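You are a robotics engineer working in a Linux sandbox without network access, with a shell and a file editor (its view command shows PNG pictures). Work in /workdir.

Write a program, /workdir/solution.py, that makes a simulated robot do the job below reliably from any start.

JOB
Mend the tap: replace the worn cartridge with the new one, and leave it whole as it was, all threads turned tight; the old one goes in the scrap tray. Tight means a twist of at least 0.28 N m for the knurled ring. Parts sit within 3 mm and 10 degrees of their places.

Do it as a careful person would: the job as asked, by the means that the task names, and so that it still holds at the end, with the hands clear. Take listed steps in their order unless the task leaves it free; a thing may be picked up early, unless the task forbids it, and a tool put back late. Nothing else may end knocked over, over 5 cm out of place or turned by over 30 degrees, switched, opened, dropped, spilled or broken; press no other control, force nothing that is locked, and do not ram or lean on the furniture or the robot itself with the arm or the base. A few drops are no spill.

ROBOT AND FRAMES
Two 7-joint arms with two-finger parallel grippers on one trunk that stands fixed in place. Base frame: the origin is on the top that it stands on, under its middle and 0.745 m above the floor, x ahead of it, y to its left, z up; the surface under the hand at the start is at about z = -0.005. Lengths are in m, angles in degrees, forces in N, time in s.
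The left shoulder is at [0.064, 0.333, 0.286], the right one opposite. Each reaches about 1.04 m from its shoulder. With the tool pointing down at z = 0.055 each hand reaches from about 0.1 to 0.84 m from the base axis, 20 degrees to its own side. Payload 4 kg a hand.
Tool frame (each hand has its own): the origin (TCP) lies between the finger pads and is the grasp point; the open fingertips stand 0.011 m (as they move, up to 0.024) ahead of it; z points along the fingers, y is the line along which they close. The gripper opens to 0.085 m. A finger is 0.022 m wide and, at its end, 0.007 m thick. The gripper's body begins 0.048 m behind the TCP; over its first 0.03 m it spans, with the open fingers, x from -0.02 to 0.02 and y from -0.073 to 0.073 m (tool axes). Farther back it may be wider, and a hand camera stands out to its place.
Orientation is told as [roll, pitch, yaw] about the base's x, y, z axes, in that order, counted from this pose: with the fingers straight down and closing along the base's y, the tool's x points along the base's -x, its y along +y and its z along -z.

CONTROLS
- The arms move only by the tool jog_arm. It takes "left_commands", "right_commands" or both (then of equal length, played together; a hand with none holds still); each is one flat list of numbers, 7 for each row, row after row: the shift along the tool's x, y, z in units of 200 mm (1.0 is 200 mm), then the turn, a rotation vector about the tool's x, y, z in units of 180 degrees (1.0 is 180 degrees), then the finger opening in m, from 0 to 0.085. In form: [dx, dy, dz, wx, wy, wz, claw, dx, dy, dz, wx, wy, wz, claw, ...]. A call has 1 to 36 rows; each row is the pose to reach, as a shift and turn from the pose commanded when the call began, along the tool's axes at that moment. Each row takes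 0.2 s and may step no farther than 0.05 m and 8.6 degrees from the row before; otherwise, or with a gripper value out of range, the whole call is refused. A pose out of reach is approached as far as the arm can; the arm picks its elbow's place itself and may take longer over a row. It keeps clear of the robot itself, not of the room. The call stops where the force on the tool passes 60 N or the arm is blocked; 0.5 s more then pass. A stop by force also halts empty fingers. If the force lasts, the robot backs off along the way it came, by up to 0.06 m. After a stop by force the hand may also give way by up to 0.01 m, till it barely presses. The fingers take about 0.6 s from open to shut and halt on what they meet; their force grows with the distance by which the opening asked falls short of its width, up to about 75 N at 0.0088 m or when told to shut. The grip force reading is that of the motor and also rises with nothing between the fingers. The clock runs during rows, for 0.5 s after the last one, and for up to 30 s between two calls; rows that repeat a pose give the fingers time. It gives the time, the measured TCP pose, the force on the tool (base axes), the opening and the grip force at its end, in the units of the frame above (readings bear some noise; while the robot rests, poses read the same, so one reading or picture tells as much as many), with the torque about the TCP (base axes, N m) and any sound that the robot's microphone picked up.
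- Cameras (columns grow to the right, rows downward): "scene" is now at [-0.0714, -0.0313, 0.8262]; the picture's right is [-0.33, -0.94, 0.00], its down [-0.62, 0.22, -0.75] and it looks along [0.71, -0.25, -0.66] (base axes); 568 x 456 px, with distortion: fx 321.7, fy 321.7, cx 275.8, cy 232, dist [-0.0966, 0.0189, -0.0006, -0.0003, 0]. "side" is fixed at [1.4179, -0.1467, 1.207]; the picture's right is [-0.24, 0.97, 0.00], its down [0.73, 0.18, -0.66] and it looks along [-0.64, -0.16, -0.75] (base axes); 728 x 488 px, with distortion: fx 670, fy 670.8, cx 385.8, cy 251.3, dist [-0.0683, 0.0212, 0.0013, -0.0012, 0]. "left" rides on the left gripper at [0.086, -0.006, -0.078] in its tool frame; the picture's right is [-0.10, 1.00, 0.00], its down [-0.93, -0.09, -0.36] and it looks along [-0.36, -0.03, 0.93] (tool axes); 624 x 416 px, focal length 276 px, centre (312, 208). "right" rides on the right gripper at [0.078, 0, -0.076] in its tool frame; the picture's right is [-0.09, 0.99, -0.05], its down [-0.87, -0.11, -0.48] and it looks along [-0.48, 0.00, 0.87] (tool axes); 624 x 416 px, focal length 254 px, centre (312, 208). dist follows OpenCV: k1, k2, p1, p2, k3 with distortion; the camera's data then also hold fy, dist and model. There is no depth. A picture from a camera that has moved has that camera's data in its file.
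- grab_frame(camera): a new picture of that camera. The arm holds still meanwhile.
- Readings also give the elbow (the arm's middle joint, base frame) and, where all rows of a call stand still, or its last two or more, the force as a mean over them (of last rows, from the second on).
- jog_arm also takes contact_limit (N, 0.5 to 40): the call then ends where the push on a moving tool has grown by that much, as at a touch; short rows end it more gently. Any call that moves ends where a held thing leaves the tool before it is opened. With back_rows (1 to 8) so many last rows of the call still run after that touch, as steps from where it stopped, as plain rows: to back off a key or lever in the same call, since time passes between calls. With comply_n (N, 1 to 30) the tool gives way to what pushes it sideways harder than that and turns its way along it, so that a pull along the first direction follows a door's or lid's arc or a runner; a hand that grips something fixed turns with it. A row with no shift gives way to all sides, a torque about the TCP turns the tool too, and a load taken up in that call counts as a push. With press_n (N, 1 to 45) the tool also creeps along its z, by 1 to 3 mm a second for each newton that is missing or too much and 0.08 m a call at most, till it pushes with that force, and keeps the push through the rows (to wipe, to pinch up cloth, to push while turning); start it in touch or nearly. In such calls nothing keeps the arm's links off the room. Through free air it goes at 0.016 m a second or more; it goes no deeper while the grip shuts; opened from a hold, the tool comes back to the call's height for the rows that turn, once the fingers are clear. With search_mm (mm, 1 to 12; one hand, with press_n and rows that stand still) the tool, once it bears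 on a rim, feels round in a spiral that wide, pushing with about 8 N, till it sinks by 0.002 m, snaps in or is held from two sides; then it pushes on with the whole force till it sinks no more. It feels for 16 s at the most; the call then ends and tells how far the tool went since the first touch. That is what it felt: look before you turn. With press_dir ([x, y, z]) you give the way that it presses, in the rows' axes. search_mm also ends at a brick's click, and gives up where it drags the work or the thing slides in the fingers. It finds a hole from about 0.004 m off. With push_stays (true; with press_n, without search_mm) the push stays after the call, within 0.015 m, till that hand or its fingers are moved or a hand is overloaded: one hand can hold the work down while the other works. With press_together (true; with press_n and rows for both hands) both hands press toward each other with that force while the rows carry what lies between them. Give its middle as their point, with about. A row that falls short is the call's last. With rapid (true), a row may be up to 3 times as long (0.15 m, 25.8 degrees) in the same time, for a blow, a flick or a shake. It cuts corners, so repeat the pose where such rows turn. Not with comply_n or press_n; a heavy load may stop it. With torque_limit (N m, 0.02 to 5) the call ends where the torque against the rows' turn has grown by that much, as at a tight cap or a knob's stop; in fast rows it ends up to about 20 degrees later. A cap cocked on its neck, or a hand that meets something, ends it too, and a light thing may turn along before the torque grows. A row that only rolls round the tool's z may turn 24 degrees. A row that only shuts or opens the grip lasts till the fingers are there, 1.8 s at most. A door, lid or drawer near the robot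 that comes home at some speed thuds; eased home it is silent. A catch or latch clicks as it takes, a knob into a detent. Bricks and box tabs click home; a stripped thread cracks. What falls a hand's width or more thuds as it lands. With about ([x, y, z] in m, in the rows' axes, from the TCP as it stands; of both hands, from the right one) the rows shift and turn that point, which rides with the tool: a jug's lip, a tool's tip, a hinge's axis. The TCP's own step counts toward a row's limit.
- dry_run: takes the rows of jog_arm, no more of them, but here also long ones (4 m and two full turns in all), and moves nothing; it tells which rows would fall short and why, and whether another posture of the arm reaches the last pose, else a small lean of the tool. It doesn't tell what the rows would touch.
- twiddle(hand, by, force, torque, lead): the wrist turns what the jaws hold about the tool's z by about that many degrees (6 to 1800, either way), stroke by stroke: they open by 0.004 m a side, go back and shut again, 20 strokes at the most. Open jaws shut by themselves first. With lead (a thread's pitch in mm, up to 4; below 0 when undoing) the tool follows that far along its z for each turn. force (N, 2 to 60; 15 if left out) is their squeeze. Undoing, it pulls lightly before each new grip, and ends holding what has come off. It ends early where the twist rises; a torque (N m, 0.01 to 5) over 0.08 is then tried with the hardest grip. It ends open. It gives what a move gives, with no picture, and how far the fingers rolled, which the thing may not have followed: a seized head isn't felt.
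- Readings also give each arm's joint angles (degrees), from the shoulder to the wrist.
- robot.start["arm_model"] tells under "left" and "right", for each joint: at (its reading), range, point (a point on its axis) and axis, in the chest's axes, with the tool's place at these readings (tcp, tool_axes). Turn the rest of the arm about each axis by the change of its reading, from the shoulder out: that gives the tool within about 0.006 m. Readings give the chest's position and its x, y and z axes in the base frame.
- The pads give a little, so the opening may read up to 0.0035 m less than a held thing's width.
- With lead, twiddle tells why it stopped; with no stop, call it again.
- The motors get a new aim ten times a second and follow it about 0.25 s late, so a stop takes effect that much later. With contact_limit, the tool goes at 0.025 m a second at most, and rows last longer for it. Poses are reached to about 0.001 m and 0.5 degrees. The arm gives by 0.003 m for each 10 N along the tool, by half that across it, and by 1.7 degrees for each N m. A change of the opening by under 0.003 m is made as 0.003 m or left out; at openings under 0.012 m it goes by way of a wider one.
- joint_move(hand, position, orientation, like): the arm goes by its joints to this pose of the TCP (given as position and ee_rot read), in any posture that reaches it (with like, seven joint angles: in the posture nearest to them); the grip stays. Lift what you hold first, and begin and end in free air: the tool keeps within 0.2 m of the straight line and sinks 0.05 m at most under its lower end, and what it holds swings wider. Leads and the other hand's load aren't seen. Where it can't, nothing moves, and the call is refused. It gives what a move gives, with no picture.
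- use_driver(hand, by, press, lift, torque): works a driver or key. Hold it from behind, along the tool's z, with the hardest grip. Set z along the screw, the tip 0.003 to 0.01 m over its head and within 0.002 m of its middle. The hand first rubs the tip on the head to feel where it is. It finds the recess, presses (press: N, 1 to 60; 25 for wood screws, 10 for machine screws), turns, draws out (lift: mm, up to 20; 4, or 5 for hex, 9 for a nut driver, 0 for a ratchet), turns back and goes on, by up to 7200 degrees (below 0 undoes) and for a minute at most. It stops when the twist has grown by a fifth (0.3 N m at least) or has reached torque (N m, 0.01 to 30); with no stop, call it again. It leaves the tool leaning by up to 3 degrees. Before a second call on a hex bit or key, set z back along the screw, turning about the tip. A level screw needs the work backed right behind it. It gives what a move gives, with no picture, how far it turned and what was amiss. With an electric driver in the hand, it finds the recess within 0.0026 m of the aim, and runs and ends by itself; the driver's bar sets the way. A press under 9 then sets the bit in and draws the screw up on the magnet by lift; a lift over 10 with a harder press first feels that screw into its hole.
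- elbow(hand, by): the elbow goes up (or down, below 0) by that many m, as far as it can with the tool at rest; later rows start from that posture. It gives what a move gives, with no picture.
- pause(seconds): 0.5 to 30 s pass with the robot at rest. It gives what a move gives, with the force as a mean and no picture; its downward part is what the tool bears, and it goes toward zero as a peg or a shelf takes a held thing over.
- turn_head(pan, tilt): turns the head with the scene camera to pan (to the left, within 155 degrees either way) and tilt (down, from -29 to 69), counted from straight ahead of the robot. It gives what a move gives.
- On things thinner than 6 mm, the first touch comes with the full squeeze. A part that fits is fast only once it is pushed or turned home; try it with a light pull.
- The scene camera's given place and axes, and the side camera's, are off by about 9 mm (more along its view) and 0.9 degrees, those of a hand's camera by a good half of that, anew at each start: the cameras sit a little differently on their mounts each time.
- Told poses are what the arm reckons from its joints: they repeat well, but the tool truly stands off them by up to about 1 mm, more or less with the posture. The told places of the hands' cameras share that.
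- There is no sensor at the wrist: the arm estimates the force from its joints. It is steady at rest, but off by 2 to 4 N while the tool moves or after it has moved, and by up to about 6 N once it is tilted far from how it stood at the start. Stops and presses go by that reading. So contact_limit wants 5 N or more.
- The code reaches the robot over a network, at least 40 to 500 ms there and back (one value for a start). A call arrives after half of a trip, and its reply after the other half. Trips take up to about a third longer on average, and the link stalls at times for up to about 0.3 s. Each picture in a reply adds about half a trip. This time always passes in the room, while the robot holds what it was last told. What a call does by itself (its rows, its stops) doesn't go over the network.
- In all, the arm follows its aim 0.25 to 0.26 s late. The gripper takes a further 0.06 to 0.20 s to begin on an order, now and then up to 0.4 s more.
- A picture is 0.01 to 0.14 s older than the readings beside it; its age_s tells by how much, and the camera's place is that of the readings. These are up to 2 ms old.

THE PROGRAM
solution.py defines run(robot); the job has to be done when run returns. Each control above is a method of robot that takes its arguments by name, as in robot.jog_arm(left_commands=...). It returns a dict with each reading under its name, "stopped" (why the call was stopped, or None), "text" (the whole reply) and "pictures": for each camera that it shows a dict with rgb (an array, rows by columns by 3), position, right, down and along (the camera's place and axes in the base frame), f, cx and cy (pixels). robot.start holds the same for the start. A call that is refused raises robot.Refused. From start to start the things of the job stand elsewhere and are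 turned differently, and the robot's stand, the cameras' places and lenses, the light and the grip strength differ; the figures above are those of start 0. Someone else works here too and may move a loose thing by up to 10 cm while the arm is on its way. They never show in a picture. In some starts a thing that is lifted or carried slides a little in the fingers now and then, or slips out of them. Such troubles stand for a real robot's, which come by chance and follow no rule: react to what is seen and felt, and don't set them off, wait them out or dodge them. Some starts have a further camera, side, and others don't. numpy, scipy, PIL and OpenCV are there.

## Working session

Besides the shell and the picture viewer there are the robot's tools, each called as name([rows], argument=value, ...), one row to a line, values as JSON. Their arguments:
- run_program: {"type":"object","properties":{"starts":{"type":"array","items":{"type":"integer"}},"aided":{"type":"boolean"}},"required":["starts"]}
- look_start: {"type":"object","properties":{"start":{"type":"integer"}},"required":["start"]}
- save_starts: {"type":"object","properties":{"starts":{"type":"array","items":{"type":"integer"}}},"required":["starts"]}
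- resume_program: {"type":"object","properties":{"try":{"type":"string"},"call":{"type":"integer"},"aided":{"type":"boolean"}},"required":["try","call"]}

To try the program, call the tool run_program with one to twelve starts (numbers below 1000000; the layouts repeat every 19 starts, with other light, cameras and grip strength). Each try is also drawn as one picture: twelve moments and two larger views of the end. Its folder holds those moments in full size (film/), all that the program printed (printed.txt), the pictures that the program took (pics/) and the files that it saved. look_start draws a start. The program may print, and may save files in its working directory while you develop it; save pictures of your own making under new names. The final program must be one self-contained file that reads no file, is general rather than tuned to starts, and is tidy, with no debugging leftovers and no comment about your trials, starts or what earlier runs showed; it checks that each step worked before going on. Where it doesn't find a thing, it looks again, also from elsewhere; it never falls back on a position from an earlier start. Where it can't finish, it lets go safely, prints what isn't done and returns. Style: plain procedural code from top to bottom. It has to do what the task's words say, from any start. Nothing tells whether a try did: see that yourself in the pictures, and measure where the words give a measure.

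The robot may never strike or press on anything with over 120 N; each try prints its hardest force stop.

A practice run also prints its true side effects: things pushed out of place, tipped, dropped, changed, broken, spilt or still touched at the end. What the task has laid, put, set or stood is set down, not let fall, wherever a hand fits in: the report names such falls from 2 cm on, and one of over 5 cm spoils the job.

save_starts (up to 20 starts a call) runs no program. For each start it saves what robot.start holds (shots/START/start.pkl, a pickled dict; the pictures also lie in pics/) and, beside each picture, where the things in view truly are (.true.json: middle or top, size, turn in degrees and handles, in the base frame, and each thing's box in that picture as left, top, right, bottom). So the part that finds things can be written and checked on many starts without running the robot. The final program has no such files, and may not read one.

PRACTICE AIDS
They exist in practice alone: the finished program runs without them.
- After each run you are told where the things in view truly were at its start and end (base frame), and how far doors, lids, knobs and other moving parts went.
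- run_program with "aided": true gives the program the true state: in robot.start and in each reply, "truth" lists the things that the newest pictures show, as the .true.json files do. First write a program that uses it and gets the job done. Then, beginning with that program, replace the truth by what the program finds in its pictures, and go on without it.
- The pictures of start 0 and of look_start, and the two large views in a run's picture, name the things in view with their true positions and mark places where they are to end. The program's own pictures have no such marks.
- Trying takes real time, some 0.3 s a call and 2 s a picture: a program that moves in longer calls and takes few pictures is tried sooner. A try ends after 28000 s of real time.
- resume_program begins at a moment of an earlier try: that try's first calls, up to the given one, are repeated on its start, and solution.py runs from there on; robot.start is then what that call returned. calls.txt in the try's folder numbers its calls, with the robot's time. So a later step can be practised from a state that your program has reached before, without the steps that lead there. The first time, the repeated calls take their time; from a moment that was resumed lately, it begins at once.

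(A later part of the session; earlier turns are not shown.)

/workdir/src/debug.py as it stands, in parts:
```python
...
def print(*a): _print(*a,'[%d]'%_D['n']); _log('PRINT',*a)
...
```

```bash
cd /workdir && cat src/motion.py
```

```text
"""Mend a mixer tap: take off its lever, dome and ring, swap the cartridge, and put it together again.

Lengths are in m, except for the models of the things, which are in mm and are scaled to what the camera sees.
A thing's own frame has u along the spout (or its handle or rib), v to the left of that, and z up from its foot.
"""
from contextlib import suppress
from functools import cache
from itertools import combinations, product
from operator import itemgetter
from types import SimpleNamespace

import cv2
import numpy as np
from scipy import ndimage
from scipy.optimize import differential_evolution, least_squares
from scipy.spatial import ConvexHull, cKDTree
from scipy.spatial.transform import Rotation

MERIT = itemgetter(0)       # choices are tuples that begin with how good they are
FINGERS_DOWN = np.diag([-1.0, 1.0, -1.0])
DOWN = np.array([0, 0, -1.0])
UPRIGHT = np.zeros(3)
UPPER_ARM, FOREARM, WRIST_TO_TCP = 0.421, 0.314, 0.31
WRIST_REACH = 0.705
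SHUT, WIDE = 0.0, 0.085
PLAY = 0.014                # how much wider than a part the fingers stand to pass it
CLEAR_OF_ROOM = 0.45        # height at which a hand passes over everything on the bench
CLEAR_OF_TAP = 0.225        # height above the mat at which a hand and its load pass over the tap
MEETING = np.array([0.48, 0, CLEAR_OF_ROOM])        # where a part passes from hand to hand

SLAB_BACK, SLAB_FRONT, SLAB_SIDE, SLAB_TOP = -49.5, 109.5, 99.4, 28.3
MAT = (0.32, 0.65)
LEAFLET = np.array([(-90, -210, 266), (96, -210, 0), (96, 210, 0), (-90, 210, 266)], float)
DOTS = np.array([[8.0, -4.8, 161.8], [8.0, 4.8, 161.8]])
PITCH = 0.0015
THREAD = 5.5                # how far the ring sinks from its seat as it is screwed down
STROKE = 176
TIGHT = 0.5                 # N m; well over the twist asked for, since the reading is coarse

# size: outer diameter; width: between the pads; grip: of the fingertips above the foot; seat: of the foot on the tap;
# travel: how far it is lifted to come free; period: the turn after which the fingers fit it again;
# section: radius and height of the corners of its round body; waists: height and width where it can be held anyhow.
CARTRIDGE = dict(size=35, height=72, seat=78.5, travel=45, waists=[(15, 35), (44, 24)],
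                 section=[(0, 0), (17.3, 0), (17.3, 30), (12, 30), (12, 52), (5.5, 52), (5.5, 72), (0, 72)])
PARTS = {
    "lever": SimpleNamespace(size=41, height=23.5, width=41, grip=3, seat=138, travel=21, period=180,
                             colours=["grey"], waists=[(3, 41), (11, 41)],
                             section=[(0, 0), (20.5, 0), (20.5, 21), (0, 23.5)]),
    "dome": SimpleNamespace(size=48, height=20, width=48, grip=2.5, seat=115, travel=21, period=15,
                            colours=["grey"], waists=[(8, 48)],
                            section=[(21.7, 0), (24, 0), (24, 14), (18.2, 20.3), (13, 20.3), (13, 18), (21.7, 14)]),
    "ring": SimpleNamespace(size=41, height=17.5, width=40, grip=3, seat=115.5, travel=24, period=15,
                            colours=["brass"], waists=[(11, 40)],
                            section=[(12.5, 0), (17.3, 0), (17.3, 5.5), (20.2, 5.5), (20.2, 17.6), (12.5, 17.6)]),
    "worn cartridge": SimpleNamespace(width=24, grip=40, period=15, colours=["grey", "brass"], **CARTRIDGE),
    "new cartridge": SimpleNamespace(width=9, grip=55, period=90, colours=["blue"], **CARTRIDGE),
}


class Trouble(Exception):
    """A step did not work."""


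def altered(record, **changes):
    return SimpleNamespace(**{**vars(record), **changes})


# ---------------------------------------------------------------- geometry

def heading(degrees):
    return np.array([np.cos(np.radians(degrees)), np.sin(np.radians(degrees))])


def bearing(vector):
    return np.degrees(np.arctan2(vector[1], vector[0]))


def wrap(angle, period=360.0):
    return (angle + period / 2) % period - period / 2


def at(xy, z):
    return np.array([xy[0], xy[1], z])


def apart(first, second):
    """The level distance between places."""
    return np.linalg.norm(np.asarray(first)[..., :2] - np.asarray(second)[..., :2], axis=-1)


def turn(vector):
    return Rotation.from_rotvec(vector, degrees=True).as_matrix()


def twist_between(first, second):
    return Rotation.from_matrix(first.T @ second).as_rotvec(degrees=True)


def between(first, second, share):
    return first[0] + (second[0] - first[0]) * share, first[1] @ turn(twist_between(first[1], second[1]) * share)


def tool_axes(yaw, lean=UPRIGHT):
    """The fingers down, turned by yaw and then leant by a level rotation vector."""
    return turn(lean) @ turn([0, 0, yaw]) @ FINGERS_DOWN


def yaw_and_lean(frame):
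    normal = np.cross(DOWN, frame[:, 2])
    lean = normal / max(np.linalg.norm(normal), 1e-9) * slant(frame)
    return bearing(-(turn(-lean) @ frame)[:, 0]), lean


def slant(frame):
    """By how many degrees the fingers point away from straight down."""
    return np.degrees(np.arctan2(np.hypot(*frame[:2, 2]), -frame[2, 2]))


def lean_toward(way, degrees):
    """The lean that makes the fingers point a little along a level way."""
    return at(heading(way - 90), 0) * degrees


def box(u, v, z):
    return np.array([(a, b, c) for a in u for b in v for c in z], float)


def circle(radius, z, count=12):
    return np.array([at(radius * heading(a), z) for a in np.arange(count) * 360 / count])


def grid(middle, half, cell, z):
    """Points of a level square."""
    steps = np.arange(-round(half / cell), round(half / cell) + 1) * cell
    x, y = np.meshgrid(middle[0] + steps, middle[1] + steps)
    return np.dstack([x, y, np.full_like(x, z)])


def placed(points, xy, z, yaw, scale):
    """Points of a model in the base frame."""
    return at(xy, z) + np.asarray(points, float) * scale / 1000 @ turn([0, 0, yaw]).T


def on_tap(tap, points):
    return placed(points, tap.place, tap.floor, tap.yaw, tap.scale)


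def over_slab(tap, points):
    u, v, _ = np.moveaxis((points - at(tap.place, 0)) @ turn([0, 0, tap.yaw]) * 1000 / tap.scale, -1, 0)
    return (u > SLAB_BACK) & (u < SLAB_FRONT) & (abs(v) < SLAB_SIDE)


def level(tap, height):
    return tap.floor + height * tap.scale / 1000


def middle_of(name):
    return np.array([0, 0, PARTS[name].height / 2])


def handle_points(u, v, z):
    """Points of the lever's handle, with z counted from its sloping middle."""
    points = box(u, v, z)
    return points + np.outer(17 + 0.11 * points[:, 0], [0, 0, 1])


def corners(name):
    """Points round the edges of a part."""
    rims = [circle(radius, z) for radius, z in PARTS[name].section if radius]
    return np.vstack(rims + [handle_points(range(25, 90, 10), (-10, 10), (-2, 2))] * (name == "lever"))


def body_points(tap, name, middle, axes):
    """The same in the base frame, for one pose of the part or for many."""
    return middle[..., None, :] + (corners(name) - middle_of(name)) * tap.scale / 1000 @ np.swapaxes(axes, -1, -2)


def tip_length(opening):
    """How far the fingertips stand ahead of the TCP; they swing on links as they shut."""
    return np.sqrt(0.05715 ** 2 - (opening / 2 - 0.0049) ** 2) - 0.0325


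def hand_hulls(opening):
    """The fingers and the gripper's body as convex groups of points in the tool's frame."""
    gap, tip = opening / 2, tip_length(opening)
    pad = np.vstack([box((-0.011, 0.011), (gap, gap + 0.008), [tip]),
                     box((-0.014, 0.014), (gap, gap + 0.02), [tip - 0.04])])
    links = np.vstack([box((-0.02, 0.02), (gap, gap + 0.028), [tip - 0.04]),
                       box((-0.02, 0.02), (0, 0.07), [-0.075])])
    body = np.vstack([circle(0.038, -0.055), circle(0.045, -0.14)])
    return [hull * [1, side, 1] for hull in (pad, links) for side in (-1, 1)] + [body]


def whole_hand(opening):
    """The same with the camera, the housings on the gripper and the wrist."""
    return hand_hulls(opening) + [box((0.05, 0.11), (-0.027, 0.027), (-0.065, -0.12)),
                                  box((-0.06, -0.03), (-0.022, 0.022), (-0.082, -0.135)),
                                  box((0.04, 0.08), (-0.048, 0.048), (-0.15, -0.185)),
                                  np.vstack([circle(0.046, -0.14), circle(0.046, -0.3)])]


@cache
def hand_points(opening):
    points = [np.linspace(a, b, 7) for hull in whole_hand(opening) for a, b in combinations(hull, 2)]
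    return np.unique(np.round(np.vstack(points), 3), axis=0)


@cache
def hand_faces(opening):
    return [np.unique(ConvexHull(hull).equations.round(5), axis=0) for hull in whole_hand(opening)]


def clearance(points, opening, place, frame):
    """How near these points come to a hand at this pose; below 0 some are inside it."""
    local = frame.T @ (points - place).T
    return min((faces[:, :3] @ local + faces[:, 3:]).max(0).min() for faces in hand_faces(opening))


# ---------------------------------------------------------------- moving an arm

def make_arm(robot, hand):
    arm = SimpleNamespace(robot=robot, hand=hand, model=robot.start["arm_model"][hand], reply=robot.start,
                          side=1 if hand == "left" else -1, opening=WIDE, held=None)
    arm.aim = pose(arm)
    return arm


def ask(arm, control, **arguments):
    """Use a control of the robot and keep its readings."""
    try:
        arm.reply = getattr(arm.robot, control)(**arguments)
    except arm.robot.Refused as refusal:
        raise Trouble(f"the robot refused a move ({refusal})") from None
    return arm.reply


def position(arm):
    return np.array(arm.reply[arm.hand + "_position"])


def pose(arm):
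    angles = arm.reply[arm.hand + "_ee_rot"]
    return position(arm), Rotation.from_euler("xyz", angles, degrees=True).as_matrix() @ FINGERS_DOWN


def push(arm, way=DOWN):
    """How hard the tool presses this way; below 0 it pulls."""
    return -way @ arm.reply[arm.hand + "_contact_force"]


def width(arm):
    return arm.reply[arm.hand + "_gripper_width"]


def shoulder(arm):
    return np.array(arm.reply["chest position"]) + at(arm.model["point"][0], arm.model["point"][1][2])


def outward(arm, place):
    return bearing(np.asarray(place)[:2] - shoulder(arm)[:2])


def wrist_angle(arm, place, yaw):
    """How far from the middle of its travel the wrist stands with the tool at this place and yaw."""
    return wrap(yaw - outward(arm, place) - 180)


def wrist_yaw(arm, place, angle=0.0):
    return outward(arm, place) + 180 + angle


def in_reach(arm, place, frame):
    wrist = place - WRIST_TO_TCP * frame[:, 2] - shoulder(arm)
    return np.hypot(*wrist[:2]) > 0.255 + 0.28 * wrist[2] and np.linalg.norm(wrist) < WRIST_REACH


def wrist_bend(arm, place, frame):
    """The angle between the forearm and the tool at a pose within reach, with the elbow up."""
    wrist = place - WRIST_TO_TCP * frame[:, 2] - shoulder(arm)
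    span = min(np.linalg.norm(wrist), WRIST_REACH)
    climb = np.arcsin(wrist[2] / span) - np.arccos((span ** 2 + FOREARM ** 2 - UPPER_ARM ** 2) / (2 * span * FOREARM))
    return np.degrees(np.arccos(at(np.cos(climb) * heading(bearing(wrist)), np.sin(climb)) @ frame[:, 2]))


def lean_to_reach(arm, place, yaw=0.0, point=(0, 0, 0), lean=UPRIGHT):
    """A lean, as near as may be to the given one, with which a point of the tool comfortably reaches a place."""
    for angle in sorted(np.arange(-40, 60, 0.5), key=abs):
        tried = lean + lean_toward(outward(arm, place), angle)
        frame = tool_axes(yaw, tried)
        if in_reach(arm, place - frame @ point, frame):
            return tried
    raise Trouble("a place is out of reach")


def miss(arm, wanted):
    """How far the tool stands off a pose, in mm and in degrees."""
    place, frame = pose(arm)
    return np.linalg.norm(place - wanted[0]) * 1000, np.linalg.norm(twist_between(frame, wanted[1]))


def check_hold(arm):
    """Fingers that shut further have lost their load, unless they have caught it higher up, where it is thinner."""
    grasp = arm.held
    if grasp and width(arm) < grasp.width - 0.004:
        arm.held = None
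        stand(arm, 3)
        if width(arm) > 0.004:
            arm.held = altered(grasp, width=width(arm), place=grasp.place - 0.02 * grasp.frame[:, 2])
        raise Trouble(f"the {grasp.name} slipped")


def jog(arm, poses, **options):
    """Play rows through these poses and tell why they were stopped. arm.aim follows the pose last commanded."""
    place, frame = arm.aim
    numbers = []
    for p, r in poses:
        numbers += [*(frame.T @ (p - place) / 0.2), *(twist_between(frame, r) / 180), arm.opening]
    options[arm.hand + "_commands"] = [float(n) for n in numbers]
    reply = ask(arm, "jog_arm", **options)
    if "out of reach" in reply["text"] or "now the measured one" in reply["text"]:
        arm.aim = pose(arm)
    elif reply["stopped"]:
        line = [between(a, b, s) for a, b in zip([arm.aim] + poses, poses) for s in np.linspace(0, 1, 20)]
        arm.aim = min(line, key=lambda passed: np.hypot(*miss(arm, passed)))
    else:
        arm.aim = poses[-1]
    check_hold(arm)
    return reply["stopped"]


def stand(arm, rows=1, **options):
    return jog(arm, [arm.aim] * rows, **options)


def grip(arm, opening):
    arm.opening, arm.held = min(opening, WIDE), None
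    stand(arm)
    return width(arm)


def slide(arm, vector, step, **options):
    count = int(np.clip(np.ceil(np.linalg.norm(vector) / step - 1e-6), 1, 36))
    return jog(arm, [(arm.aim[0] + vector * (i + 1) / count, arm.aim[1]) for i in range(count)], **options)


def shift(arm, rise, step, **options):
    """Go straight up or down."""
    return slide(arm, -rise * DOWN, step, **options)


def let_go(arm, distance=0.04):
    """Open the fingers and draw them back off the part."""
    grip(arm, width(arm) + PLAY)
    slide(arm, -distance * arm.aim[1][:, 2], 0.015)


def roll(arm, degrees, step=12, lead=0.0, **options):
    """Turn about the tool's own axis, clockwise from above, sinking by lead for each full turn."""
    place, frame = arm.aim
    angles = np.linspace(0, degrees, int(np.ceil(abs(degrees) / step)) + 1)[1:]
    return jog(arm, [(place - [0, 0, lead * a / 360], frame @ turn([0, 0, a])) for a in angles], **options)


def raise_elbow(arm):
    """Bring the elbow back up when it has wandered to one side."""
    wrist = arm.aim[0] - WRIST_TO_TCP * arm.aim[1][:, 2]
    aside = (arm.reply[arm.hand + "_elbow"] - shoulder(arm))[:2] @ heading(outward(arm, wrist) + 90)
    if abs(aside) > 0.22 - 0.2 * apart(wrist, shoulder(arm)):
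        ask(arm, "elbow", hand=arm.hand, by=0.3)
        arm.aim = pose(arm)


def move(arm, place, yaw=None, lean=None, step=0.03, rest=0, **options):
    """Go straight through free air, turning the way that keeps the wrist off its stops."""
    start = arm.aim[0]
    start_yaw, start_lean = yaw_and_lean(arm.aim[1])
    lean = lean_to_reach(arm, place) if lean is None else lean
    by_joint = wrist_yaw(arm, start, -arm.side * arm.reply[arm.hand + "_joint angles"][6])
    start_yaw = by_joint + wrap(start_yaw - by_joint)
    kept = np.clip(start_yaw - wrist_yaw(arm, place), -160, 160)
    yaw = wrist_yaw(arm, place, kept if yaw is None else wrist_angle(arm, place, yaw))
    angle = abs(yaw - start_yaw) + np.linalg.norm(lean - start_lean)
    count = int(max(1, np.ceil(np.linalg.norm(place - start) / step), np.ceil(angle / 7.5)))
    poses = [(start + (place - start) * s,
              tool_axes(start_yaw + (yaw - start_yaw) * s, start_lean + (lean - start_lean) * s))
             for s in np.minimum(np.arange(1, count + rest + 1) / count, 1)]
    for first in range(0, len(poses), 18):
        leg = poses[first:first + 18]
        if jog(arm, leg, **options):
            raise Trouble("the arm was " + arm.reply["stopped"])
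        off, askew = miss(arm, leg[-1])
        arm.aim = between(arm.aim, pose(arm), 1.0 if off > 2 or askew > 1.2 else 0.1)
        if off > 15 or askew > 5:
            raise Trouble("the arm fell short of a pose")


def move_exactly(arm, place, yaw, lean=UPRIGHT):
    for _ in range(3):
        move(arm, place, yaw, lean, step=0.02, rest=3)
        off, askew = miss(arm, (place, tool_axes(yaw, lean)))
        if off < 0.5 and askew < 0.4:
            return
        arm.aim = between(arm.aim, pose(arm), 0.7)


def high_place(arm, way):
    return at(shoulder(arm)[:2] + 0.45 * heading(way), CLEAR_OF_ROOM)


def swing(arm, way):
    """Swing the hand, high above the bench and with the elbow up, till it stands this way from the shoulder."""
    shift(arm, max(CLEAR_OF_ROOM - position(arm)[2], 0), 0.03)
    begin = outward(arm, position(arm))
    for angle in np.linspace(begin, way, int(abs(way - begin) / 45) + 2)[1:].tolist():
        try:
            ask(arm, "joint_move", hand=arm.hand, position=high_place(arm, angle).tolist(),
                orientation=[0, 0, wrap(angle + 180)], like=[-arm.side * angle, 20, 0, 55, 0, 105, 0])
            arm.aim = pose(arm)
        except Trouble:
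            move(arm, high_place(arm, angle), angle + 180, UPRIGHT)
        check_hold(arm)
        if arm.reply["stopped"]:
            raise Trouble("the arm was " + arm.reply["stopped"])


def creep(arm, way, goal):
    """Go gently this way, at most till level with a goal, and tell whether something was met."""
    for _ in range(5):
        free, left = push(arm, way), way @ (goal - arm.aim[0])
        if left < 0.001 or not slide(arm, left * way, 0.0025, contact_limit=6):
            return push(arm, way) - free > 3 and way @ (goal - position(arm)) > 0.001
        met = position(arm)
        slide(arm, 0.0025 * way, 0.0025)
        if way @ (position(arm) - met) < 0.0012:
            return True
    return True


def touch_down(arm, lowest):
    return creep(arm, DOWN, at(arm.aim[0], lowest))


def press(arm, newtons):
    """Lean on what the tool touches, through the arm's own give."""
    for _ in range(10):
        missing = newtons - push(arm)
        if missing < 2.5 or shift(arm, -min(missing / 2600, 0.009), 0.002):
            break


def ease(arm):
    """Take the push or pull off, leaving the tool where it is."""
    shift(arm, position(arm)[2] - arm.aim[0][2], 0.005)


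def pull(arm, height, newtons):
    """Rise slowly to a height, pulling no harder than this, and tell whether that was enough."""
    for _ in range(3):
        if not shift(arm, height - arm.aim[0][2], 0.00125, contact_limit=newtons):
            return True
        ease(arm)
    return False
```

```bash
cd /workdir && sed -n 300,405p src/job.py; sed -n 585,962p src/job.py
```

```text
def open_for(job, part):
    return max(part.width * job.tap.scale / 1000 + PLAY, 0.028)


def grip_place(job, part, place, foot):
    """Where the TCP is when it holds a part from above whose foot is at this height over the mat."""
    return at(place, level(job.tap, foot + part.grip) + tip_length(part.width * job.tap.scale / 1000))


def hand_pose(grasp, middle, axes):
    """A grasp tells the hand's pose in the part's own frame, counted from the part's middle."""
    return middle + axes @ grasp.place, axes @ grasp.frame


def come_over(job, part, tcp, yaw):
    """Stand with the fingertips just above a part that is to be held at tcp."""
    move(job.arm, tcp + [0, 0, (part.height - part.grip + 14) / 1000], yaw, UPRIGHT, step=0.025, rest=1)


def squeeze(job, part, tcp, yaw):
    """Sink round a part with care and shut the fingers; tells whether the part is between them."""
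    if touch_down(job.arm, tcp[2]):
        raise Trouble("the fingers came down on something")
    move_exactly(job.arm, tcp, yaw)
    widths = np.array([part.width] + [across for _, across in part.waists]) * job.tap.scale / 1000
    return abs(grip(job.arm, SHUT) - widths).min() < 0.004


def hold(job, name, yaw):
    """Note that the fingers hold a part from above, turned by this yaw against it."""
    place = grip_place(job, PARTS[name], [0, 0], -PARTS[name].height / 2) - [0, 0, job.tap.floor]
    job.arm.held = SimpleNamespace(name=name, width=width(job.arm), place=place, frame=tool_axes(yaw))


def resting_pose(job, foot):
    """The best pose of the hand for its load to rest at this place, on whichever face is nearest to being down."""
    arm, tap, grasp = job.arm, job.tap, job.arm.held
    things, choices = obstacles(job, above=foot[2] - tap.floor + 0.003), []
    held_yaw, held_lean = yaw_and_lean(grasp.frame)
    held_lean = held_lean * np.clip(wrap(slant(grasp.frame), 90), -25, 25) / max(slant(grasp.frame), 1)
    for turned in range(-180, 180, 6):
        yaw, wanted = tap.yaw + turned + held_yaw, turn([0, 0, tap.yaw + turned]) @ held_lean
        lean = lean_to_reach(arm, foot + [0, 0, 0.045], yaw, -grasp.place @ grasp.frame, wanted)
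        axes = tool_axes(yaw, lean) @ grasp.frame.T
        middle = foot + DOWN * body_points(tap, grasp.name, np.zeros(3), axes)[:, 2].min()
        amiss = 0.001 * np.linalg.norm(lean - wanted) + 0.0005 * abs(turned) * (grasp.name == "lever")
        choices.append((access(job, things, grasp, middle, axes) - amiss, hand_pose(grasp, middle, axes)))
    return max(choices, key=MERIT)[1]


def set_down(job, foot):
    """Lower the held part till it rests at this place, and tell how much higher than expected that was."""
    tcp, frame = resting_pose(job, foot)
    yaw, lean = yaw_and_lean(frame)
    hover(job, tcp, yaw)
    move(job.arm, tcp + [0, 0, 0.022], yaw, lean, step=0.025, rest=1)
    if not touch_down(job.arm, foot[2]):
        raise Trouble(f"the {job.arm.held.name} found nothing to rest on")
    ease(job.arm)
    return position(job.arm)[2] - tcp[2]


def park(job):
    """Stand the held part on the mat; the lever lies as it did on the tap."""
    arm, grasp, room = job.arm, job.arm.held, job.room
    place = free_place(job, grasp.name)
    job.room = room * (apart(job.mat, place) > 0.03)        # if this fails, the next try goes elsewhere
    set_down(job, at(place, job.tap.floor))
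    job.room = room
    thing = SimpleNamespace(place=place, yaw=bearing((arm.aim[1] @ grasp.frame.T)[:, 0]))
    let_go(arm)
    if not still_there(job, grasp.name, thing, 0.012):
        raise Trouble(f"the {grasp.name} does not stand where it was put")
    job.loose[grasp.name] = thing


def fetch(job, name):
    """Pick a part off the mat, upright and centred between the fingers. One that stands awkwardly is moved first."""
    arm, part = job.arm, PARTS[name]
    for _ in range(4):
        rise(job)
        arm.opening = WIDE
        thing = locate(job, name)
        tcp, yaws = grip_place(job, part, thing.place, 0), grip_yaws(job, name, thing)
        del job.loose[name]
        if not yaws:
            stand_up(job, name, *standing(job, name, thing))
            continue
        hover(job, tcp, yaws[0])
        arm.opening = min(part.size / 1000 + 0.03, WIDE)
        come_over(job, part, tcp, yaws[0])
        if still_there(job, name, thing, 0.005):
            break
        job.loose[name] = thing
    else:
        del job.loose[name]
        raise Trouble(f"the {name} does not stand where it was seen")
    for yaw in yaws:
        grip(arm, open_for(job, part))
        if not squeeze(job, part, tcp, yaw):
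            raise Trouble(f"the fingers missed the {name}")
    hold(job, name, yaws[-1] - thing.yaw)
    shift(arm, 0.02, 0.005)


# ---------------------------------------------------------------- parts that have fallen

# ---------------------------------------------------------------- taking the tap apart

def helper_side(job):
    """1 if the other arm is on the tap's left, -1 if on its right."""
    return np.sign(heading(job.tap.yaw + 90) @ (shoulder(job.helper) - shoulder(job.arm))[:2])


def hold_tap_down(job):
    """Press the other hand's fingertips on the slab beside the column, leaning away from the working hand."""
    helper, tap, side = job.helper, job.tap, helper_side(job)
    tips, tip = on_tap(tap, [0, 52 * side, SLAB_TOP]), [0, 0, tip_length(SHUT)]
    place, frame = pose(job.arm)
    things, worker = obstacles(job, above=0.06), place + hand_points(width(job.arm)) @ frame.T
    choices = []
    for degrees, yaw in product((20, 26, 32), wrist_yaw(helper, tips, np.arange(-135, 136, 15))):
        lean = lean_to_reach(helper, tips, yaw, tip, lean_toward(tap.yaw - 90 * side, degrees))
        axes = tool_axes(yaw, lean)
        tcp = tips - axes @ tip
        room = min(2 * clearance(things, SHUT, tcp, axes), clearance(worker, SHUT, tcp, axes), 0.05)
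        choices.append((room - 0.0002 * degrees, tcp, yaw, lean))
    _, tcp, yaw, lean = max(choices, key=MERIT)
    aside = at(heading(tap.yaw + 90 * side), 0)
    helper.opening = SHUT
    swing(helper, outward(helper, tips) + 45 * helper.side)
    job.way_back = [helper.aim[0]]
    for place in (at(tcp + 0.09 * aside, 0.38), tcp + 0.09 * aside + [0, 0, 0.08]):
        move(helper, place, yaw, lean_to_reach(helper, place, yaw, lean=lean))
        ask(helper, "elbow", hand=helper.hand, by=0.3)
        helper.aim = pose(helper)
        job.way_back.append(place)
    move(helper, tcp + [0, 0, 0.012], yaw, lean, step=0.015, rest=1)
    job.way_back.append(helper.aim[0])
    free = push(helper)
    if not touch_down(helper, tcp[2] - 0.01):
        raise Trouble("the other hand did not meet the slab")
    press(helper, free + 38)


def release_tap(job):
    """Take the other hand back the way it came."""
    helper = job.helper
    if not job.way_back:
        return
    stand(helper)
    if push(helper) > 10:       # a stop of the working hand may have taken this push off already
        ease(helper)
    helper.aim = pose(helper)
    while job.way_back:
        place, (yaw, lean) = job.way_back.pop(), yaw_and_lean(helper.aim[1])
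        with suppress(Trouble):
            move(helper, place, yaw, lean_to_reach(helper, place, yaw, lean=lean if job.way_back else UPRIGHT))
    swing(helper, 90 * helper.side)


def draw_out(job, name):
    """Draw the held part off the tap. If it sits so tight that the loose tap would come along, hold that down."""
    clear = job.arm.aim[0][2] + PARTS[name].travel * job.tap.scale / 1000
    if not pull(job.arm, clear, 11):
        hold_tap_down(job)
        came = pull(job.arm, clear, 40)
        release_tap(job)
        if not came:
            raise Trouble(f"the {name} is stuck")


def feel_column(job, tcp):
    """Squeeze the ring from two sides to learn the column's place better than by eye."""
    arm, part, yaw = job.arm, PARTS["ring"], wrist_yaw(job.arm, tcp, 45)
    felt = tcp.copy()
    come_over(job, part, tcp, yaw)
    for yaw in (yaw, yaw - 90):
        if not squeeze(job, part, felt, yaw):
            raise Trouble("the fingers missed the ring")
        stand(arm, 2)
        closing = pose(arm)[1][:, 1]
        felt += closing * (closing @ (position(arm) - felt))
        grip(arm, open_for(job, part))
    follow_tap(job)
    if apart(felt, job.tap.place) < 0.005:
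        job.felt_offset, job.tap.place = felt[:2] - job.tap.place, felt[:2]


def turn_back(job, tcp, angle):
    """Open the fingers round the ring and bring the wrist back to this angle for the next stroke."""
    arm = job.arm
    ease(arm)
    grip(arm, open_for(job, PARTS["ring"]))
    back = -arm.side * arm.reply[arm.hand + "_joint angles"][6] - angle
    back += wrap(yaw_and_lean(arm.aim[1])[0] - wrist_yaw(arm, tcp, angle) - back)
    if abs(back) > 12:
        roll(arm, np.clip(back, -STROKE, STROKE))
    move(arm, tcp, wrist_yaw(arm, tcp, angle), UPRIGHT, rest=1)


def lifts_off(job):
    """Try the ring with a light pull, and draw it off the tap if it is free."""
    arm = job.arm
    before, free = position(arm)[2], push(arm)
    for lift in (0.0045, 0.002):
        shift(arm, lift, 0.0025)
        if push(arm) < min(free, 0) - 6:
            break
        if position(arm)[2] > before + 0.003:
            hold(job, "ring", 0)
            return pull(arm, before + PARTS["ring"].travel / 1000, 11)
    ease(arm)
    return False


def unscrew(job, tcp):
    """Undo the ring, which the fingers are shut on, till it lifts. Pressing keeps the tap still as it breaks loose."""
    arm = job.arm
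    press(arm, 22)
    roll(arm, -40, 5, PITCH)
    ease(arm)
    for stroke in range(16):
        if lifts_off(job):
            return
        if stroke:
            turn_back(job, tcp, -STROKE / 2)
            grip(arm, SHUT)
        roll(arm, -STROKE if stroke else 40 - STROKE, lead=PITCH)
    raise Trouble("the ring does not come off")


def take_off(job, name):
    """Take a part off the tap; tells whether it was still on it."""
    arm, part = job.arm, PARTS[name]
    follow_tap(job)
    arm.opening = open_for(job, part)
    if name == "ring" and not job.felt_offset.any():
        feel_column(job, grip_place(job, part, job.tap.place, part.seat))
    tcp = grip_place(job, part, job.tap.place, part.seat)
    yaw = work_yaw(job, -90 * helper_side(job))
    if name == "lever":
        yaw = wrist_yaw(arm, tcp, wrap(wrist_angle(arm, tcp, job.tap.yaw), 180))
    if name == "ring":
        yaw = wrist_yaw(arm, tcp, -STROKE / 2)
    move(arm, arm.aim[0], yaw, UPRIGHT)
    come_over(job, part, tcp, yaw)
    if not squeeze(job, part, tcp, yaw):
        let_go(arm)
        return False
    if name != "ring":
        hold(job, name, yaw - job.tap.yaw)
        draw_out(job, name)
    elif not lifts_off(job):
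        unscrew(job, tcp)
    return True


def put_aside(job, name):
    """Stand a part on the mat: off the tap or, if it isn't there, from wherever it lies."""
    if name in job.loose:
        return
    if take_off(job, name):
        park(job)
    else:
        stand_up(job, name, *find_fallen(job, name))


def over_tray(job, place):
    """Hover over a place and tell whether the tray is still there."""
    hover(job, place, wrist_yaw(job.arm, place))
    tray = spot(job, look(job), "tray", place, 0.15)
    return tray is not None and apart(tray.place, place) < 0.015


def scrap(job, name):
    """Take the worn cartridge out, or up from where it lies, and set it down in the tray."""
    place = locate(job, "tray").place
    if name in job.loose or not take_off(job, name):
        lying = standing(job, name, job.loose.pop(name)) if name in job.loose else find_fallen(job, name)
        pick_up(job, best_grasps(job, name, *lying)[0][1], *lying)
    for tried in range(3):
        if tried or not over_tray(job, place):
            place = locate(job, "tray").place
        if set_down(job, at(place, level(job.tap, 4))) < 0.009:
            break
    let_go(job.arm)
    job.loose[name] = SimpleNamespace(place=place, yaw=0)
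    if apart(locate(job, "tray").place, place) > 0.025:
        raise Trouble("the tray is not under the worn cartridge")


# ---------------------------------------------------------------- putting it together

def has_entered(arm, home):
    """Whether the held part is in its seat. It may have slid in the fingers, so a hand a little high feels sideways."""
    proud = position(arm)[2] - home[2]
    if not 0.008 < proud < 0.017:
        return proud <= 0.008
    ease(arm)
    way, pushes = arm.aim[1][:, 1], []
    for distance in (0.004, -0.008, 0.004):
        slide(arm, distance * way, 0.002)
        pushes.append(push(arm, way))
    return pushes[0] - pushes[1] > 7


def fit_on(job, name, yaw, newtons):
    """Lower the held part onto the tap, feel for its seat if need be, and press it in."""
    arm, part = job.arm, PARTS[name]
    home = grip_place(job, part, job.tap.place, part.seat)
    move(arm, at(home, arm.aim[0][2]), yaw, UPRIGHT)
    move_exactly(arm, home + [0, 0, (part.travel + 4) / 1000], yaw)
    for twist in (5, -10, None):
        touch_down(arm, home[2] - 0.008)
        if not has_entered(arm, home):
            ease(arm)
            stand(arm, 5, press_n=12, search_mm=4)
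            arm.aim = pose(arm)
            touch_down(arm, home[2] - 0.012)
        press(arm, newtons)
        if has_entered(arm, home):
            return
        ease(arm)
        if twist is None:
            raise Trouble(f"the {name} does not go in")
        shift(arm, 0.004, 0.002)
        if part.period >= 90:
            roll(arm, twist)


def check_seat(job, name):
    """Feel the top of a part on the tap; if it stands proud, press it home."""
    part = PARTS[name]
    top = level(job.tap, part.seat + part.height - THREAD * (name == "ring"))
    opening = 0.029 * job.tap.scale if name in ("ring", "dome") else SHUT
    follow_tap(job)
    proud = sound(job, job.tap.place, top, 0.018, opening) - top
    if proud > 0.0012 and name != "ring":
        press(job.arm, 45)
        ease(job.arm)
        proud = position(job.arm)[2] - tip_length(opening) - top
    shift(job.arm, 0.03, 0.015)
    if abs(proud) > 0.0022:
        raise Trouble(f"the {name} sits {proud * 1000:.0f} mm off its height")


def tighten(job):
    """Turn the ring on in small steps from a fresh grip, and tell whether it came to hold against a firm twist."""
    arm = job.arm
    free = arm.reply[arm.hand + "_torque"][2]
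    grip(arm, SHUT)
    press(arm, 22)
    for _ in range(10):
        roll(arm, 5, 2.5, PITCH)
        twists, lags = [], []
        for _ in range(2):
            stand(arm)
            twists.append(arm.reply[arm.hand + "_torque"][2] - free)
            lags.append(twist_between(pose(arm)[1], arm.aim[1])[2])
        if np.mean(twists) > TIGHT and np.mean(lags) > 1.7 * TIGHT:
            return True
    return False


def screw_down(job):
    """Screw the ring, which lies on its thread between the fingers, down till it is tight."""
    arm, part = job.arm, PARTS["ring"]
    tcp = grip_place(job, part, position(arm), part.seat)
    for _ in range(16):
        stopped = roll(arm, STROKE, lead=PITCH, torque_limit=0.3)
        turn_back(job, tcp, STROKE / 2)
        if stopped:
            if tighten(job):
                return
            turn_back(job, tcp, STROKE / 2)
        grip(arm, SHUT)
        press(arm, 10)
    raise Trouble("the ring does not come tight")


def put_on(job, name):
    """Fetch a part from the mat, or afresh from the tap if it sat wrong there, and fit it."""
    arm = job.arm
    put_aside(job, name)
    fetch(job, name)
    follow_tap(job)
    if name == "ring":
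        fit_on(job, name, wrist_yaw(arm, job.tap.place, STROKE / 2), 10)
        screw_down(job)
    else:
        yaw = work_yaw(job) if name == "dome" else job.tap.yaw + yaw_and_lean(arm.held.frame)[0]
        fit_on(job, name, yaw, 42)
    ease(arm)
    if name == "new cartridge":     # feeling for its seat may have turned it
        move(arm, arm.aim[0], yaw, yaw_and_lean(arm.aim[1])[1])
    let_go(arm)
    check_seat(job, name)


def finish(job):
    """See that the lever points along the spout, and take the hand away."""
    tap = job.tap
    job.arm.opening = WIDE
    for angle in (0, 50, -50):
        view = read_cues(look_down_on(job, on_tap(tap, [60, 0, 0]), 0.33, angle), job.mat)
        hub, yaw, score = find_lever(view, tap.place, 0.02, level(tap, PARTS["lever"].seat), tap.scale)
        if score > 0.22 and apart(hub, tap.place) < 0.004 and abs(wrap(yaw - tap.yaw)) < 8:
            return
    raise Trouble("the lever is not seen in its place")


# ---------------------------------------------------------------- the job

def get_clear(job):
    """After trouble: stand what the hand holds on the mat, let go of what is fast, and take both hands away."""
    arm = job.arm
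    release_tap(job)
    ease(arm)
    tips = position(arm) + DOWN * tip_length(width(arm))
    on_stem = apart(tips, job.tap.place) < 0.02 and tips[2] < level(job.tap, 152) and width(arm) < 0.03
    if arm.held and on_stem and "cartridge" not in arm.held.name:
        arm.held = None
    if arm.held and pull(arm, min(arm.aim[0][2] + 0.045, job.tap.floor + CLEAR_OF_TAP), 11):
        park(job)
    elif arm.opening < WIDE:
        grip(arm, width(arm) + 0.012)
    rise(job)


def give_up(job):
    """Set down what the hand still holds, right where it is."""
    if job.arm.held:
        with suppress(Trouble):
            touch_down(job.arm, job.tap.floor)
            ease(job.arm)
            let_go(job.arm, 0.08)


STEPS = [
    ("measure the tap", survey),
    ("take the lever off", put_aside, "lever"),
    ("take the dome off", put_aside, "dome"),
    ("unscrew the ring", put_aside, "ring"),
    ("put the worn cartridge in the tray", scrap, "worn cartridge"),
    ("put the new cartridge in", put_on, "new cartridge"),
    ("screw the ring tight", put_on, "ring"),
    ("put the dome on", put_on, "dome"),
    ("put the lever on", put_on, "lever"),
    ("check the whole tap", finish),
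]


def try_step(job, title, step, *arguments):
    """Do a step, beginning it again after trouble, and tell whether it worked."""
    for job.attempt in range(6):
        try:
            if job.arm.held:
                get_clear(job)
            step(job, *arguments)
            return True
        except Trouble as trouble:
            print(f"Trying to {title}: {trouble}.")
        try:
            get_clear(job)
        except Trouble as trouble:
            print(f"Trying to get clear: {trouble}.")
    return False


def run(robot):
    job = SimpleNamespace(fix=np.zeros(6), felt_offset=np.zeros(2), leaflet=np.zeros((0, 3)), loose={},
                          way_back=[], failed_ways=[])
    try:
        choose_hand(job, robot)
    except Trouble as trouble:
        print(f"Nothing is done: {trouble}.")
        return
    for done, step in enumerate(STEPS):
        if not try_step(job, *step):
            give_up(job)
            print("Not done: " + "; ".join(title for title, *_ in STEPS[done:]) + ".")
            return
    print("The tap is mended, and the worn cartridge is in the tray.")
```

```bash
cd /workdir && cat src/debug.py && cat h.sh && ls runs | tail -50 | tr '\n' ' ' && grep -n "draw_out" runs/041_start141/*/log.txt runs/041_start141/log.txt 2>/dev/null | cut -c1-330 | head -20
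```

```text
# ---- development only
import time, pickle, json, sys
_T0=time.time(); _D={'n':0,'pics':0}
class _Spy:
    def __init__(s,robot,limit=1600,secs=5400):
        s._r=robot; s.start=robot.start; s.Refused=robot.Refused; s._limit=limit; s._secs=secs; s._log=open('log.txt','w'); s.truth=robot.start.get('truth'); s.last=robot.start; s.heard=[]
    def __getattr__(s,name):
        f=getattr(s._r,name)
        def g(**kw):
            if _D['n']-_D.get('n0',0)>s._limit or time.time()-_T0>s._secs: raise SystemExit('budget')
            r=f(**kw)
            if name!='dry_run': _D['n']+=1
            if r.get('heard'): s.heard.append(str(r['heard']))
            fr=sys._getframe(1); names=[]
            while fr and len(names)<6:
                if fr.f_code.co_name not in('ask','jog','stand','shift','try_step','_w','<module>','run','_run_code','_run_module_as_main','<listcomp>'): names.append(fr.f_code.co_name)
                fr=fr.f_back
            who='<'.join(names[:3])
            if name=='grab_frame':
                cam=kw['camera']; pic=dict(r['pictures'][cam]); pic['truth']=r.get('truth'); pic['read']={k:v for k,v in s.last.items() if k not in('pictures','text','truth')}; pic['cam']=cam; pic['who']=who; J=_D.get('job'); pic['state']=J and {k:getattr(J,k,None) for k in('tap','fix','loose','felt_offset')}
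                pickle.dump(pic,open('p%03d.pkl'%_D['n'],'wb')); line='%d pic %s %s'%(_D['n'],cam,who)
            elif name=='dry_run': line='dry '+r['text'][:200]
            else:
                s.last=r
                h=kw.get('hand') or ('left' if 'left_commands' in kw else 'right')
                ex={k:v for k,v in r.items() if not k.startswith(('left_','right_','chest','head','stopped')) and 'joints allow' not in k and k not in('pictures','text','truth','clock','arm_model')}
                line=' '.join(map(str,[_D['n'],who,'t',r['clock'],[round(1000*x,1) for x in r[h+'_position']],r[h+'_ee_rot'],'F',r[h+'_contact_force'],'T',r[h+'_torque'],'w',round(1000*r[h+'_gripper_width'],1),(r['stopped'] or '')[:60]+('(M)' if 'now the measured one' in r['text'] else ''),ex or ''])).replace(', ',' ')
                line+=' |q '+' '.join('%.0f'%x for x in r[h+'_joint angles'])
                if r.get('truth'): line+=' |'+' '.join('%s:%s/%.0f/%s'%(t['name'].split()[1 if t['name'].startswith('tap') else 0][:4],','.join('%.0f'%(1000*x) for x in t['centre']),t['yaw'],t['tilt']) for t in r['truth'] if 'centre' in t and 'leaf' not in t['name'] and 'board' not in t['name'])
            s._log.write(line+'\n'); s._log.flush()
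            return r
        return g

def _log(*a):
    _D['spy']._log.write('## '+' '.join(map(str,a)).replace('\n',' ')+'\n'); _D['spy']._log.flush()
def _wrap(name,show):
    f=globals()[name]
    def _w(*a,**k):
        r=f(*a,**k); _log(name,show(a,r)); return r
    globals()[name]=_w
np.set_printoptions(precision=4,suppress=True,linewidth=200)
_wrap('spot',lambda a,r:(a[2],r)); _wrap('find_round',lambda a,r:(a[1],r)); _wrap('find_lever',lambda a,r:r); _wrap('calibrate',lambda a,r:r); _wrap('track_slab',lambda a,r:r); _wrap('search_slab',lambda a,r:r)
_wrap('sound',lambda a,r:'off %.1f'%(1000*(r-a[2]))); _wrap('free_place',lambda a,r:(a[1],r)); _wrap('grip_yaws',lambda a,r:(a[1],r)); _wrap('feel_column',lambda a,r:a[0].felt_offset)
_wrap('still_there',lambda a,r:(a[1],r)); _wrap('likely_places',lambda a,r:np.round(r,3).tolist()); _wrap('examine',lambda a,r:(a[1],round(r[0],2),r[1],r[2][:,2],r[2][:,0]))
_wrap('pick_up',lambda a,r:'w%.3f d%s phi%.0f'%(a[1].width,a[1].depth,slant(a[1].frame)))
_wrap('find_leaflet',lambda a,r:r.mean(0))
_wrap('has_entered',lambda a,r:(round(1000*(position(a[0])[2]-a[1][2]),1),bool(r)))
_try=try_step
def try_step(job,title,*a):
    _D['job']=job; _log('STAGE',title,_D['n'],' '.join(_D['spy'].heard)); _D['spy'].heard.clear()
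    st={k:v for k,v in vars(job).items() if k not in('arm','helper')}; st['hand']=job.arm.hand; st['n']=_D['n']; st['opening']=job.arm.opening; st['model']={h.hand:h.model for h in(job.arm,job.helper)}
    pickle.dump(st,open('state%d.pkl'%[s[0] for s in STEPS].index(title),'wb'))
    return _try(job,title,*a)
_print=print
def print(*a): _print(*a,'[%d]'%_D['n']); _log('PRINT',*a)
_run=run
def run(robot):
    import traceback
    _D['spy']=robot=_Spy(robot)
    try:
        if '_RESUME' in globals():
            st=pickle.loads(_RESUME[1]); _D['n']=_D['n0']=st.pop('n'); robot.start=dict(robot.start,arm_model=st.pop('model')); job=SimpleNamespace(**st)
            job.arm=make_arm(robot,st['hand']); job.helper=make_arm(robot,'left' if st['hand']=='right' else 'right'); job.arm.opening=st['opening']
            for step in STEPS[_RESUME[0]:_RESUME[2]]:
                if not try_step(job,*step): print('gave up'); break
        else: _run(robot)
    except (Exception,SystemExit): print('CRASH',traceback.format_exc()[-700:])
    _log('END',' '.join(robot.heard),'real %.0f'%(time.time()-_T0))
#!/bin/bash
./lg.sh $1 $2 $3 $4 | grep -v " pic \|ease<\|raise_elbow\|look_down_on\|find_round\|find_lever" | sed -E 's/ t [0-9.]+//; s/np.float64//g; s/array//g; s/namespace//; s/force on the tool changed?//; s/ T \[[^ ]+ [^ ]+ ([^]]+)\]/ T\1/; s/([0-9]\.[0-9]{4})[0-9]+/\1/g' | sed "s/ *{'stops so far': [0-9]*}//" | cut -c1-${5:-185}
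036_start95 036_start97 036_start98 036_start99 037_start114 037_start115 037_start116 037_start117 037_start118 037_start119 037_start120 037_start121 037_start122 037_start123 037_start124 037_start127 038_start105 038_start106 038_start107 038_start109 038_start111 038_start119 039_start106 039_start110 039_start112 039_start113 039_start125 039_start126 039_start128 039_start129 039_start130 039_start131 039_start132 039_start133 040_start113 040_start125 040_start128 040_start133 041_start134 041_start135 041_start136 041_start137 041_start138 041_start139 041_start140 041_start141 041_start142 041_start143 041_start144 041_start145 runs/041_start141/log.txt:67:45 slide<pull<draw_out t 102.3 [444.8 -80.0 169.0] [-0.2 0.1 170.3] F [-2.5 -2.2 2.3] T [0.18 -0.12 0.09] w 40.5 stopped in row 7 (right hand): the force on the tool changed {'heard': 'pop'} |q 31 28 -3 96 2 55 -44 |new:680,117,42/131/0 chro:445,-80,130/80/0 leve:476,-85,157/80/0 mixe:479,-86,63/80/0
runs/041_start141/log.txt:69:47 slide<pull<draw_out t 107.2 [445.9 -78.8 187.3] [-0.1 0.0 170.3] F [0.0 -0.1 -0.9] T [0.11 -0.12 -0.12] w 40.5   |q 31 27 -3 94 2 58 -44 |new:680,117,42/131/0 chro:445,-80,130/80/0 leve:477,-84,176/80/0 mixe:479,-86,63/80/0 scra:538,115,17/-120/0
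runs/041_start141/log.txt:91:65 slide<pull<draw_out t 139.5 [442.9 -81.6 143.2] [0.2 -0.2 80.3] F [-4.9 -0.2 -1.1] T [-0.05 -0.35 -0.13] w 47.3 stopped in row 6 (right hand): the force on the tool changed  |q 43 30 15 99 -10 52 -123 |new:680,117,42/131/0 knur:443,-80,124/-132/0 chro:443,-80,130/80/0 leve:451,-256,21/80/0 worn:44
runs/041_start141/log.txt:93:67 slide<pull<draw_out t 142.7 [443.2 -81.1 143.8] [0.5 -0.2 80.4] F [-3.7 1.4 -7.4] T [-0.02 -0.2 0.06] w 47.3 stopped in row 7 (right hand): the force on the tool changed  |q 43 30 15 99 -10 52 -123 |new:680,117,42/131/0 knur:443,-80,124/-132/0 chro:443,-80,130/80/0 leve:451,-256,21/80/0 worn:445,-
runs/041_start141/log.txt:95:69 slide<pull<draw_out t 147.6 [444.7 -82.0 164.8] [0.0 0.0 80.4] F [-0.7 -0.6 -12.7] T [0.05 0.1 0.02] w 47.3   |q 44 29 16 97 -9 55 -124 |new:680,117,42/131/0 knur:445,-81,146/-132/0 chro:445,-81,151/80/0 leve:451,-256,21/80/0 worn:446,-81,141/80/1 mixe:479,-87,85/80/0 scra:538,115,17/-120/0
```

```bash
cd /workdir && cat > t39.py <<'E'
import glob,re,numpy as np
rows=[]
for d in sorted(glob.glob('runs/0[34]*_start*')):
    try: L=open(d+'/log.txt').read().split('\n')
    except: continue
    stage='';seq=None
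    for l in L:
        if l.startswith('## STAGE'): stage=l[9:30]
        m=re.match(r'(\d+) (\S+) t \S+ \[(.*?)\] \[(.*?)\] F \[(.*?)\]',l)
        if not m: continue
        who=m.group(2);F=list(map(float,m.group(5).split()));P=list(map(float,m.group(3).split()))
        if who.startswith('grip<squeeze<take_off'): seq=dict(d=d[5:],stage=stage,free=F[2],p=[],held=False); rows.append(seq)
        elif 'hold_tap_down' in who and seq: seq['held']=True
        elif who.startswith('slide<pull<draw_out') and seq: seq['p'].append(('H' if seq['held'] else '')+('%.0f'%F[2])+('s' if 'stopped' in l else '')+('P' if 'pop' in l else ''))
        if who.startswith('slide<pull<draw_out') and seq: seq['end']=F[2]
rows=[r for r in rows if r['p']]
print(len(rows), sum(r['held'] for r in rows))
for k in('lever off','dome off','worn'):
    R=[r for r in rows if k in r['stage']]
    e=np.array([r['end'] for r in R]); dd=np.array([r['end']-r['free'] for r in R])
    print(k,len(R),'held',sum(r['held'] for r in R),'pop',sum(any('P' in p for p in r['p']) for r in R),'end',np.percentile(e,[0,2,10,50,90,100]).round(1),'diff',np.percentile(dd,[0,2,10,50,90,100]).round(1))
for r in rows:
    if r['d'][:3] in('039','041'): print(r['d'],r['stage'][:14],r['free'],' '.join(r['p']))
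E
python3 t39.py; cat runs/041_start141/calls.txt | sed -n 60,70p | cut -c1-200
```

```text
190 89
lever off 66 held 29 pop 64 end [-4.2 -3.6 -3.  -1.4 -0.1  1.2] diff [-4.8 -4.6 -4.2 -2.1 -0.2  1. ]
dome off 65 held 29 pop 63 end [-12.7  -3.6  -2.   -0.6   1.    1.7] diff [-11.5  -5.1  -3.2  -1.3   0.5   1.1]
worn 52 held 27 pop 0 end [-4.3 -2.8 -2.4 -1.   0.3  1.6] diff [-4.1 -3.5 -2.7 -1.4  0.1  2.4]
039_start106 take the lever -0.7 -1s -1s -1s H-3P
039_start106 take the dome  0.2 -1P
039_start106 put the worn c 0.1 -3
039_start110 take the lever 0.2 1s 0s 0sP H-0
039_start110 take the dome  1.0 0P
039_start110 put the worn c 0.6 1s 1s 1s H-0
039_start112 take the lever -1.0 -0sP -2
039_start112 take the dome  -1.3 -1s -1s -1s H-0P
039_start112 put the worn c -3.1 -4s -4s -4s H-4
039_start113 take the lever 1.0 -4P
039_start113 take the dome  0.9 1s 3sP -1
039_start113 put the worn c -0.4 -0s -0s -0s H-2
039_start125 take the lever 0.2 -1P
039_start125 take the dome  0.7 -1P
039_start125 put the worn c -1.5 -2
039_start126 take the lever 2.5 2s 2s 2s H0P
039_start126 take the dome  1.8 1P
039_start126 put the worn c -0.3 -0s 0s -0s H0
039_start128 take the lever 0.8 1s 1s 1s H-3P
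039_start128 take the dome  0.5 0s 0s 0s H1P
039_start128 put the worn c 0.0 -2
039_start129 take the lever 0.9 -0P
039_start129 take the dome  0.7 -1P
039_start129 put the worn c 2.9 0s 1s 0s H0
039_start130 take the lever -1.4 -0P
039_start130 take the dome  -1.3 -2s -2s -2s H-2P
039_start130 put the worn c -0.7 -1s -1s -1s H-2
039_start131 take the lever 1.6 -3P
039_start131 take the dome  -0.8 -2P
039_start131 put the worn c 0.2 -2
039_start132 take the lever 0.0 -0s -0s -0s H-1P
039_start132 take the dome  0.4 -1P
039_start132 put the worn c 0.2 -2
039_start133 take the lever 0.5 0s 0s 0s H-2P
039_start133 take the dome  1.3 1s 1s 1s H-2P
039_start133 put the worn c 0.2 -0s -0s -0s H-2
039_start133 put the new ca 0.5 -1
041_start134 take the lever 0.7 -0P
041_start134 take the dome  2.8 2P
041_start134 put the worn c 1.3 0
041_start135 take the lever -0.6 -3P
041_start135 take the dome  -0.1 -1s -1s -0s H-4P
041_start135 put the worn c 0.5 -0s -1s -1s H-1
041_start136 take the lever 2.3 -2P
041_start136 take the dome  0.5 0P
041_start136 put the worn c 0.4 0
041_start137 take the lever 1.9 2s 2s 2s H-1P
041_start137 take the dome  4.3 2s 2s 2s H0P
041_start137 put the worn c 1.8 -1
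041_start138 take the lever 0.9 -0P
041_start138 take the dome  0.2 -0P
041_start138 put the worn c 1.7 1s 1s 1s H0
041_start139 take the lever -1.2 -1s -1s -1s H-2P
041_start139 take the dome  -1.9 -1s -2s -2s H-1P
041_start139 put the worn c 0.1 -0s -0s -0s H-0
041_start140 take the lever -1.3 -2s -2s -2s H-3P
041_start140 take the dome  -0.8 -0P
041_start140 put the worn c -2.1 -2s -3s -3s H-2
041_start141 take the lever -1.7 2sP -1
041_start141 take the dome  -1.2 -1s -7s -13
041_start142 take the lever 1.7 4sP -1
041_start142 take the dome  0.5 0s 0s 0s H-0P
041_start142 put the worn c 0.8 -0
041_start143 take the lever -0.7 -1s -1s -1s H-4P
041_start143 take the dome  -0.9 -2P
041_start143 put the worn c -1.2 -0s -3s -0s H-2
041_start144 take the lever -0.3 -2P
041_start144 take the dome  3.0 0P
041_start144 put the worn c 0.6 1s 1s 1s H-1
041_start145 take the lever 2.1 2s 2s 2s H-2P
041_start145 take the dome  1.5 1s 2sP 0
041_start145 put the worn c 1.0 1s 1s 1s H0
60 129.2 s jog_arm
61 130.8 s jog_arm
62 134.1 s jog_arm
63 135.6 s jog_arm
64 137.5 s jog_arm
65 139.5 s jog_arm
66 140.5 s jog_arm
67 142.7 s jog_arm
68 143.6 s jog_arm
69 147.6 s jog_arm
70 149.2 s jog_arm
```

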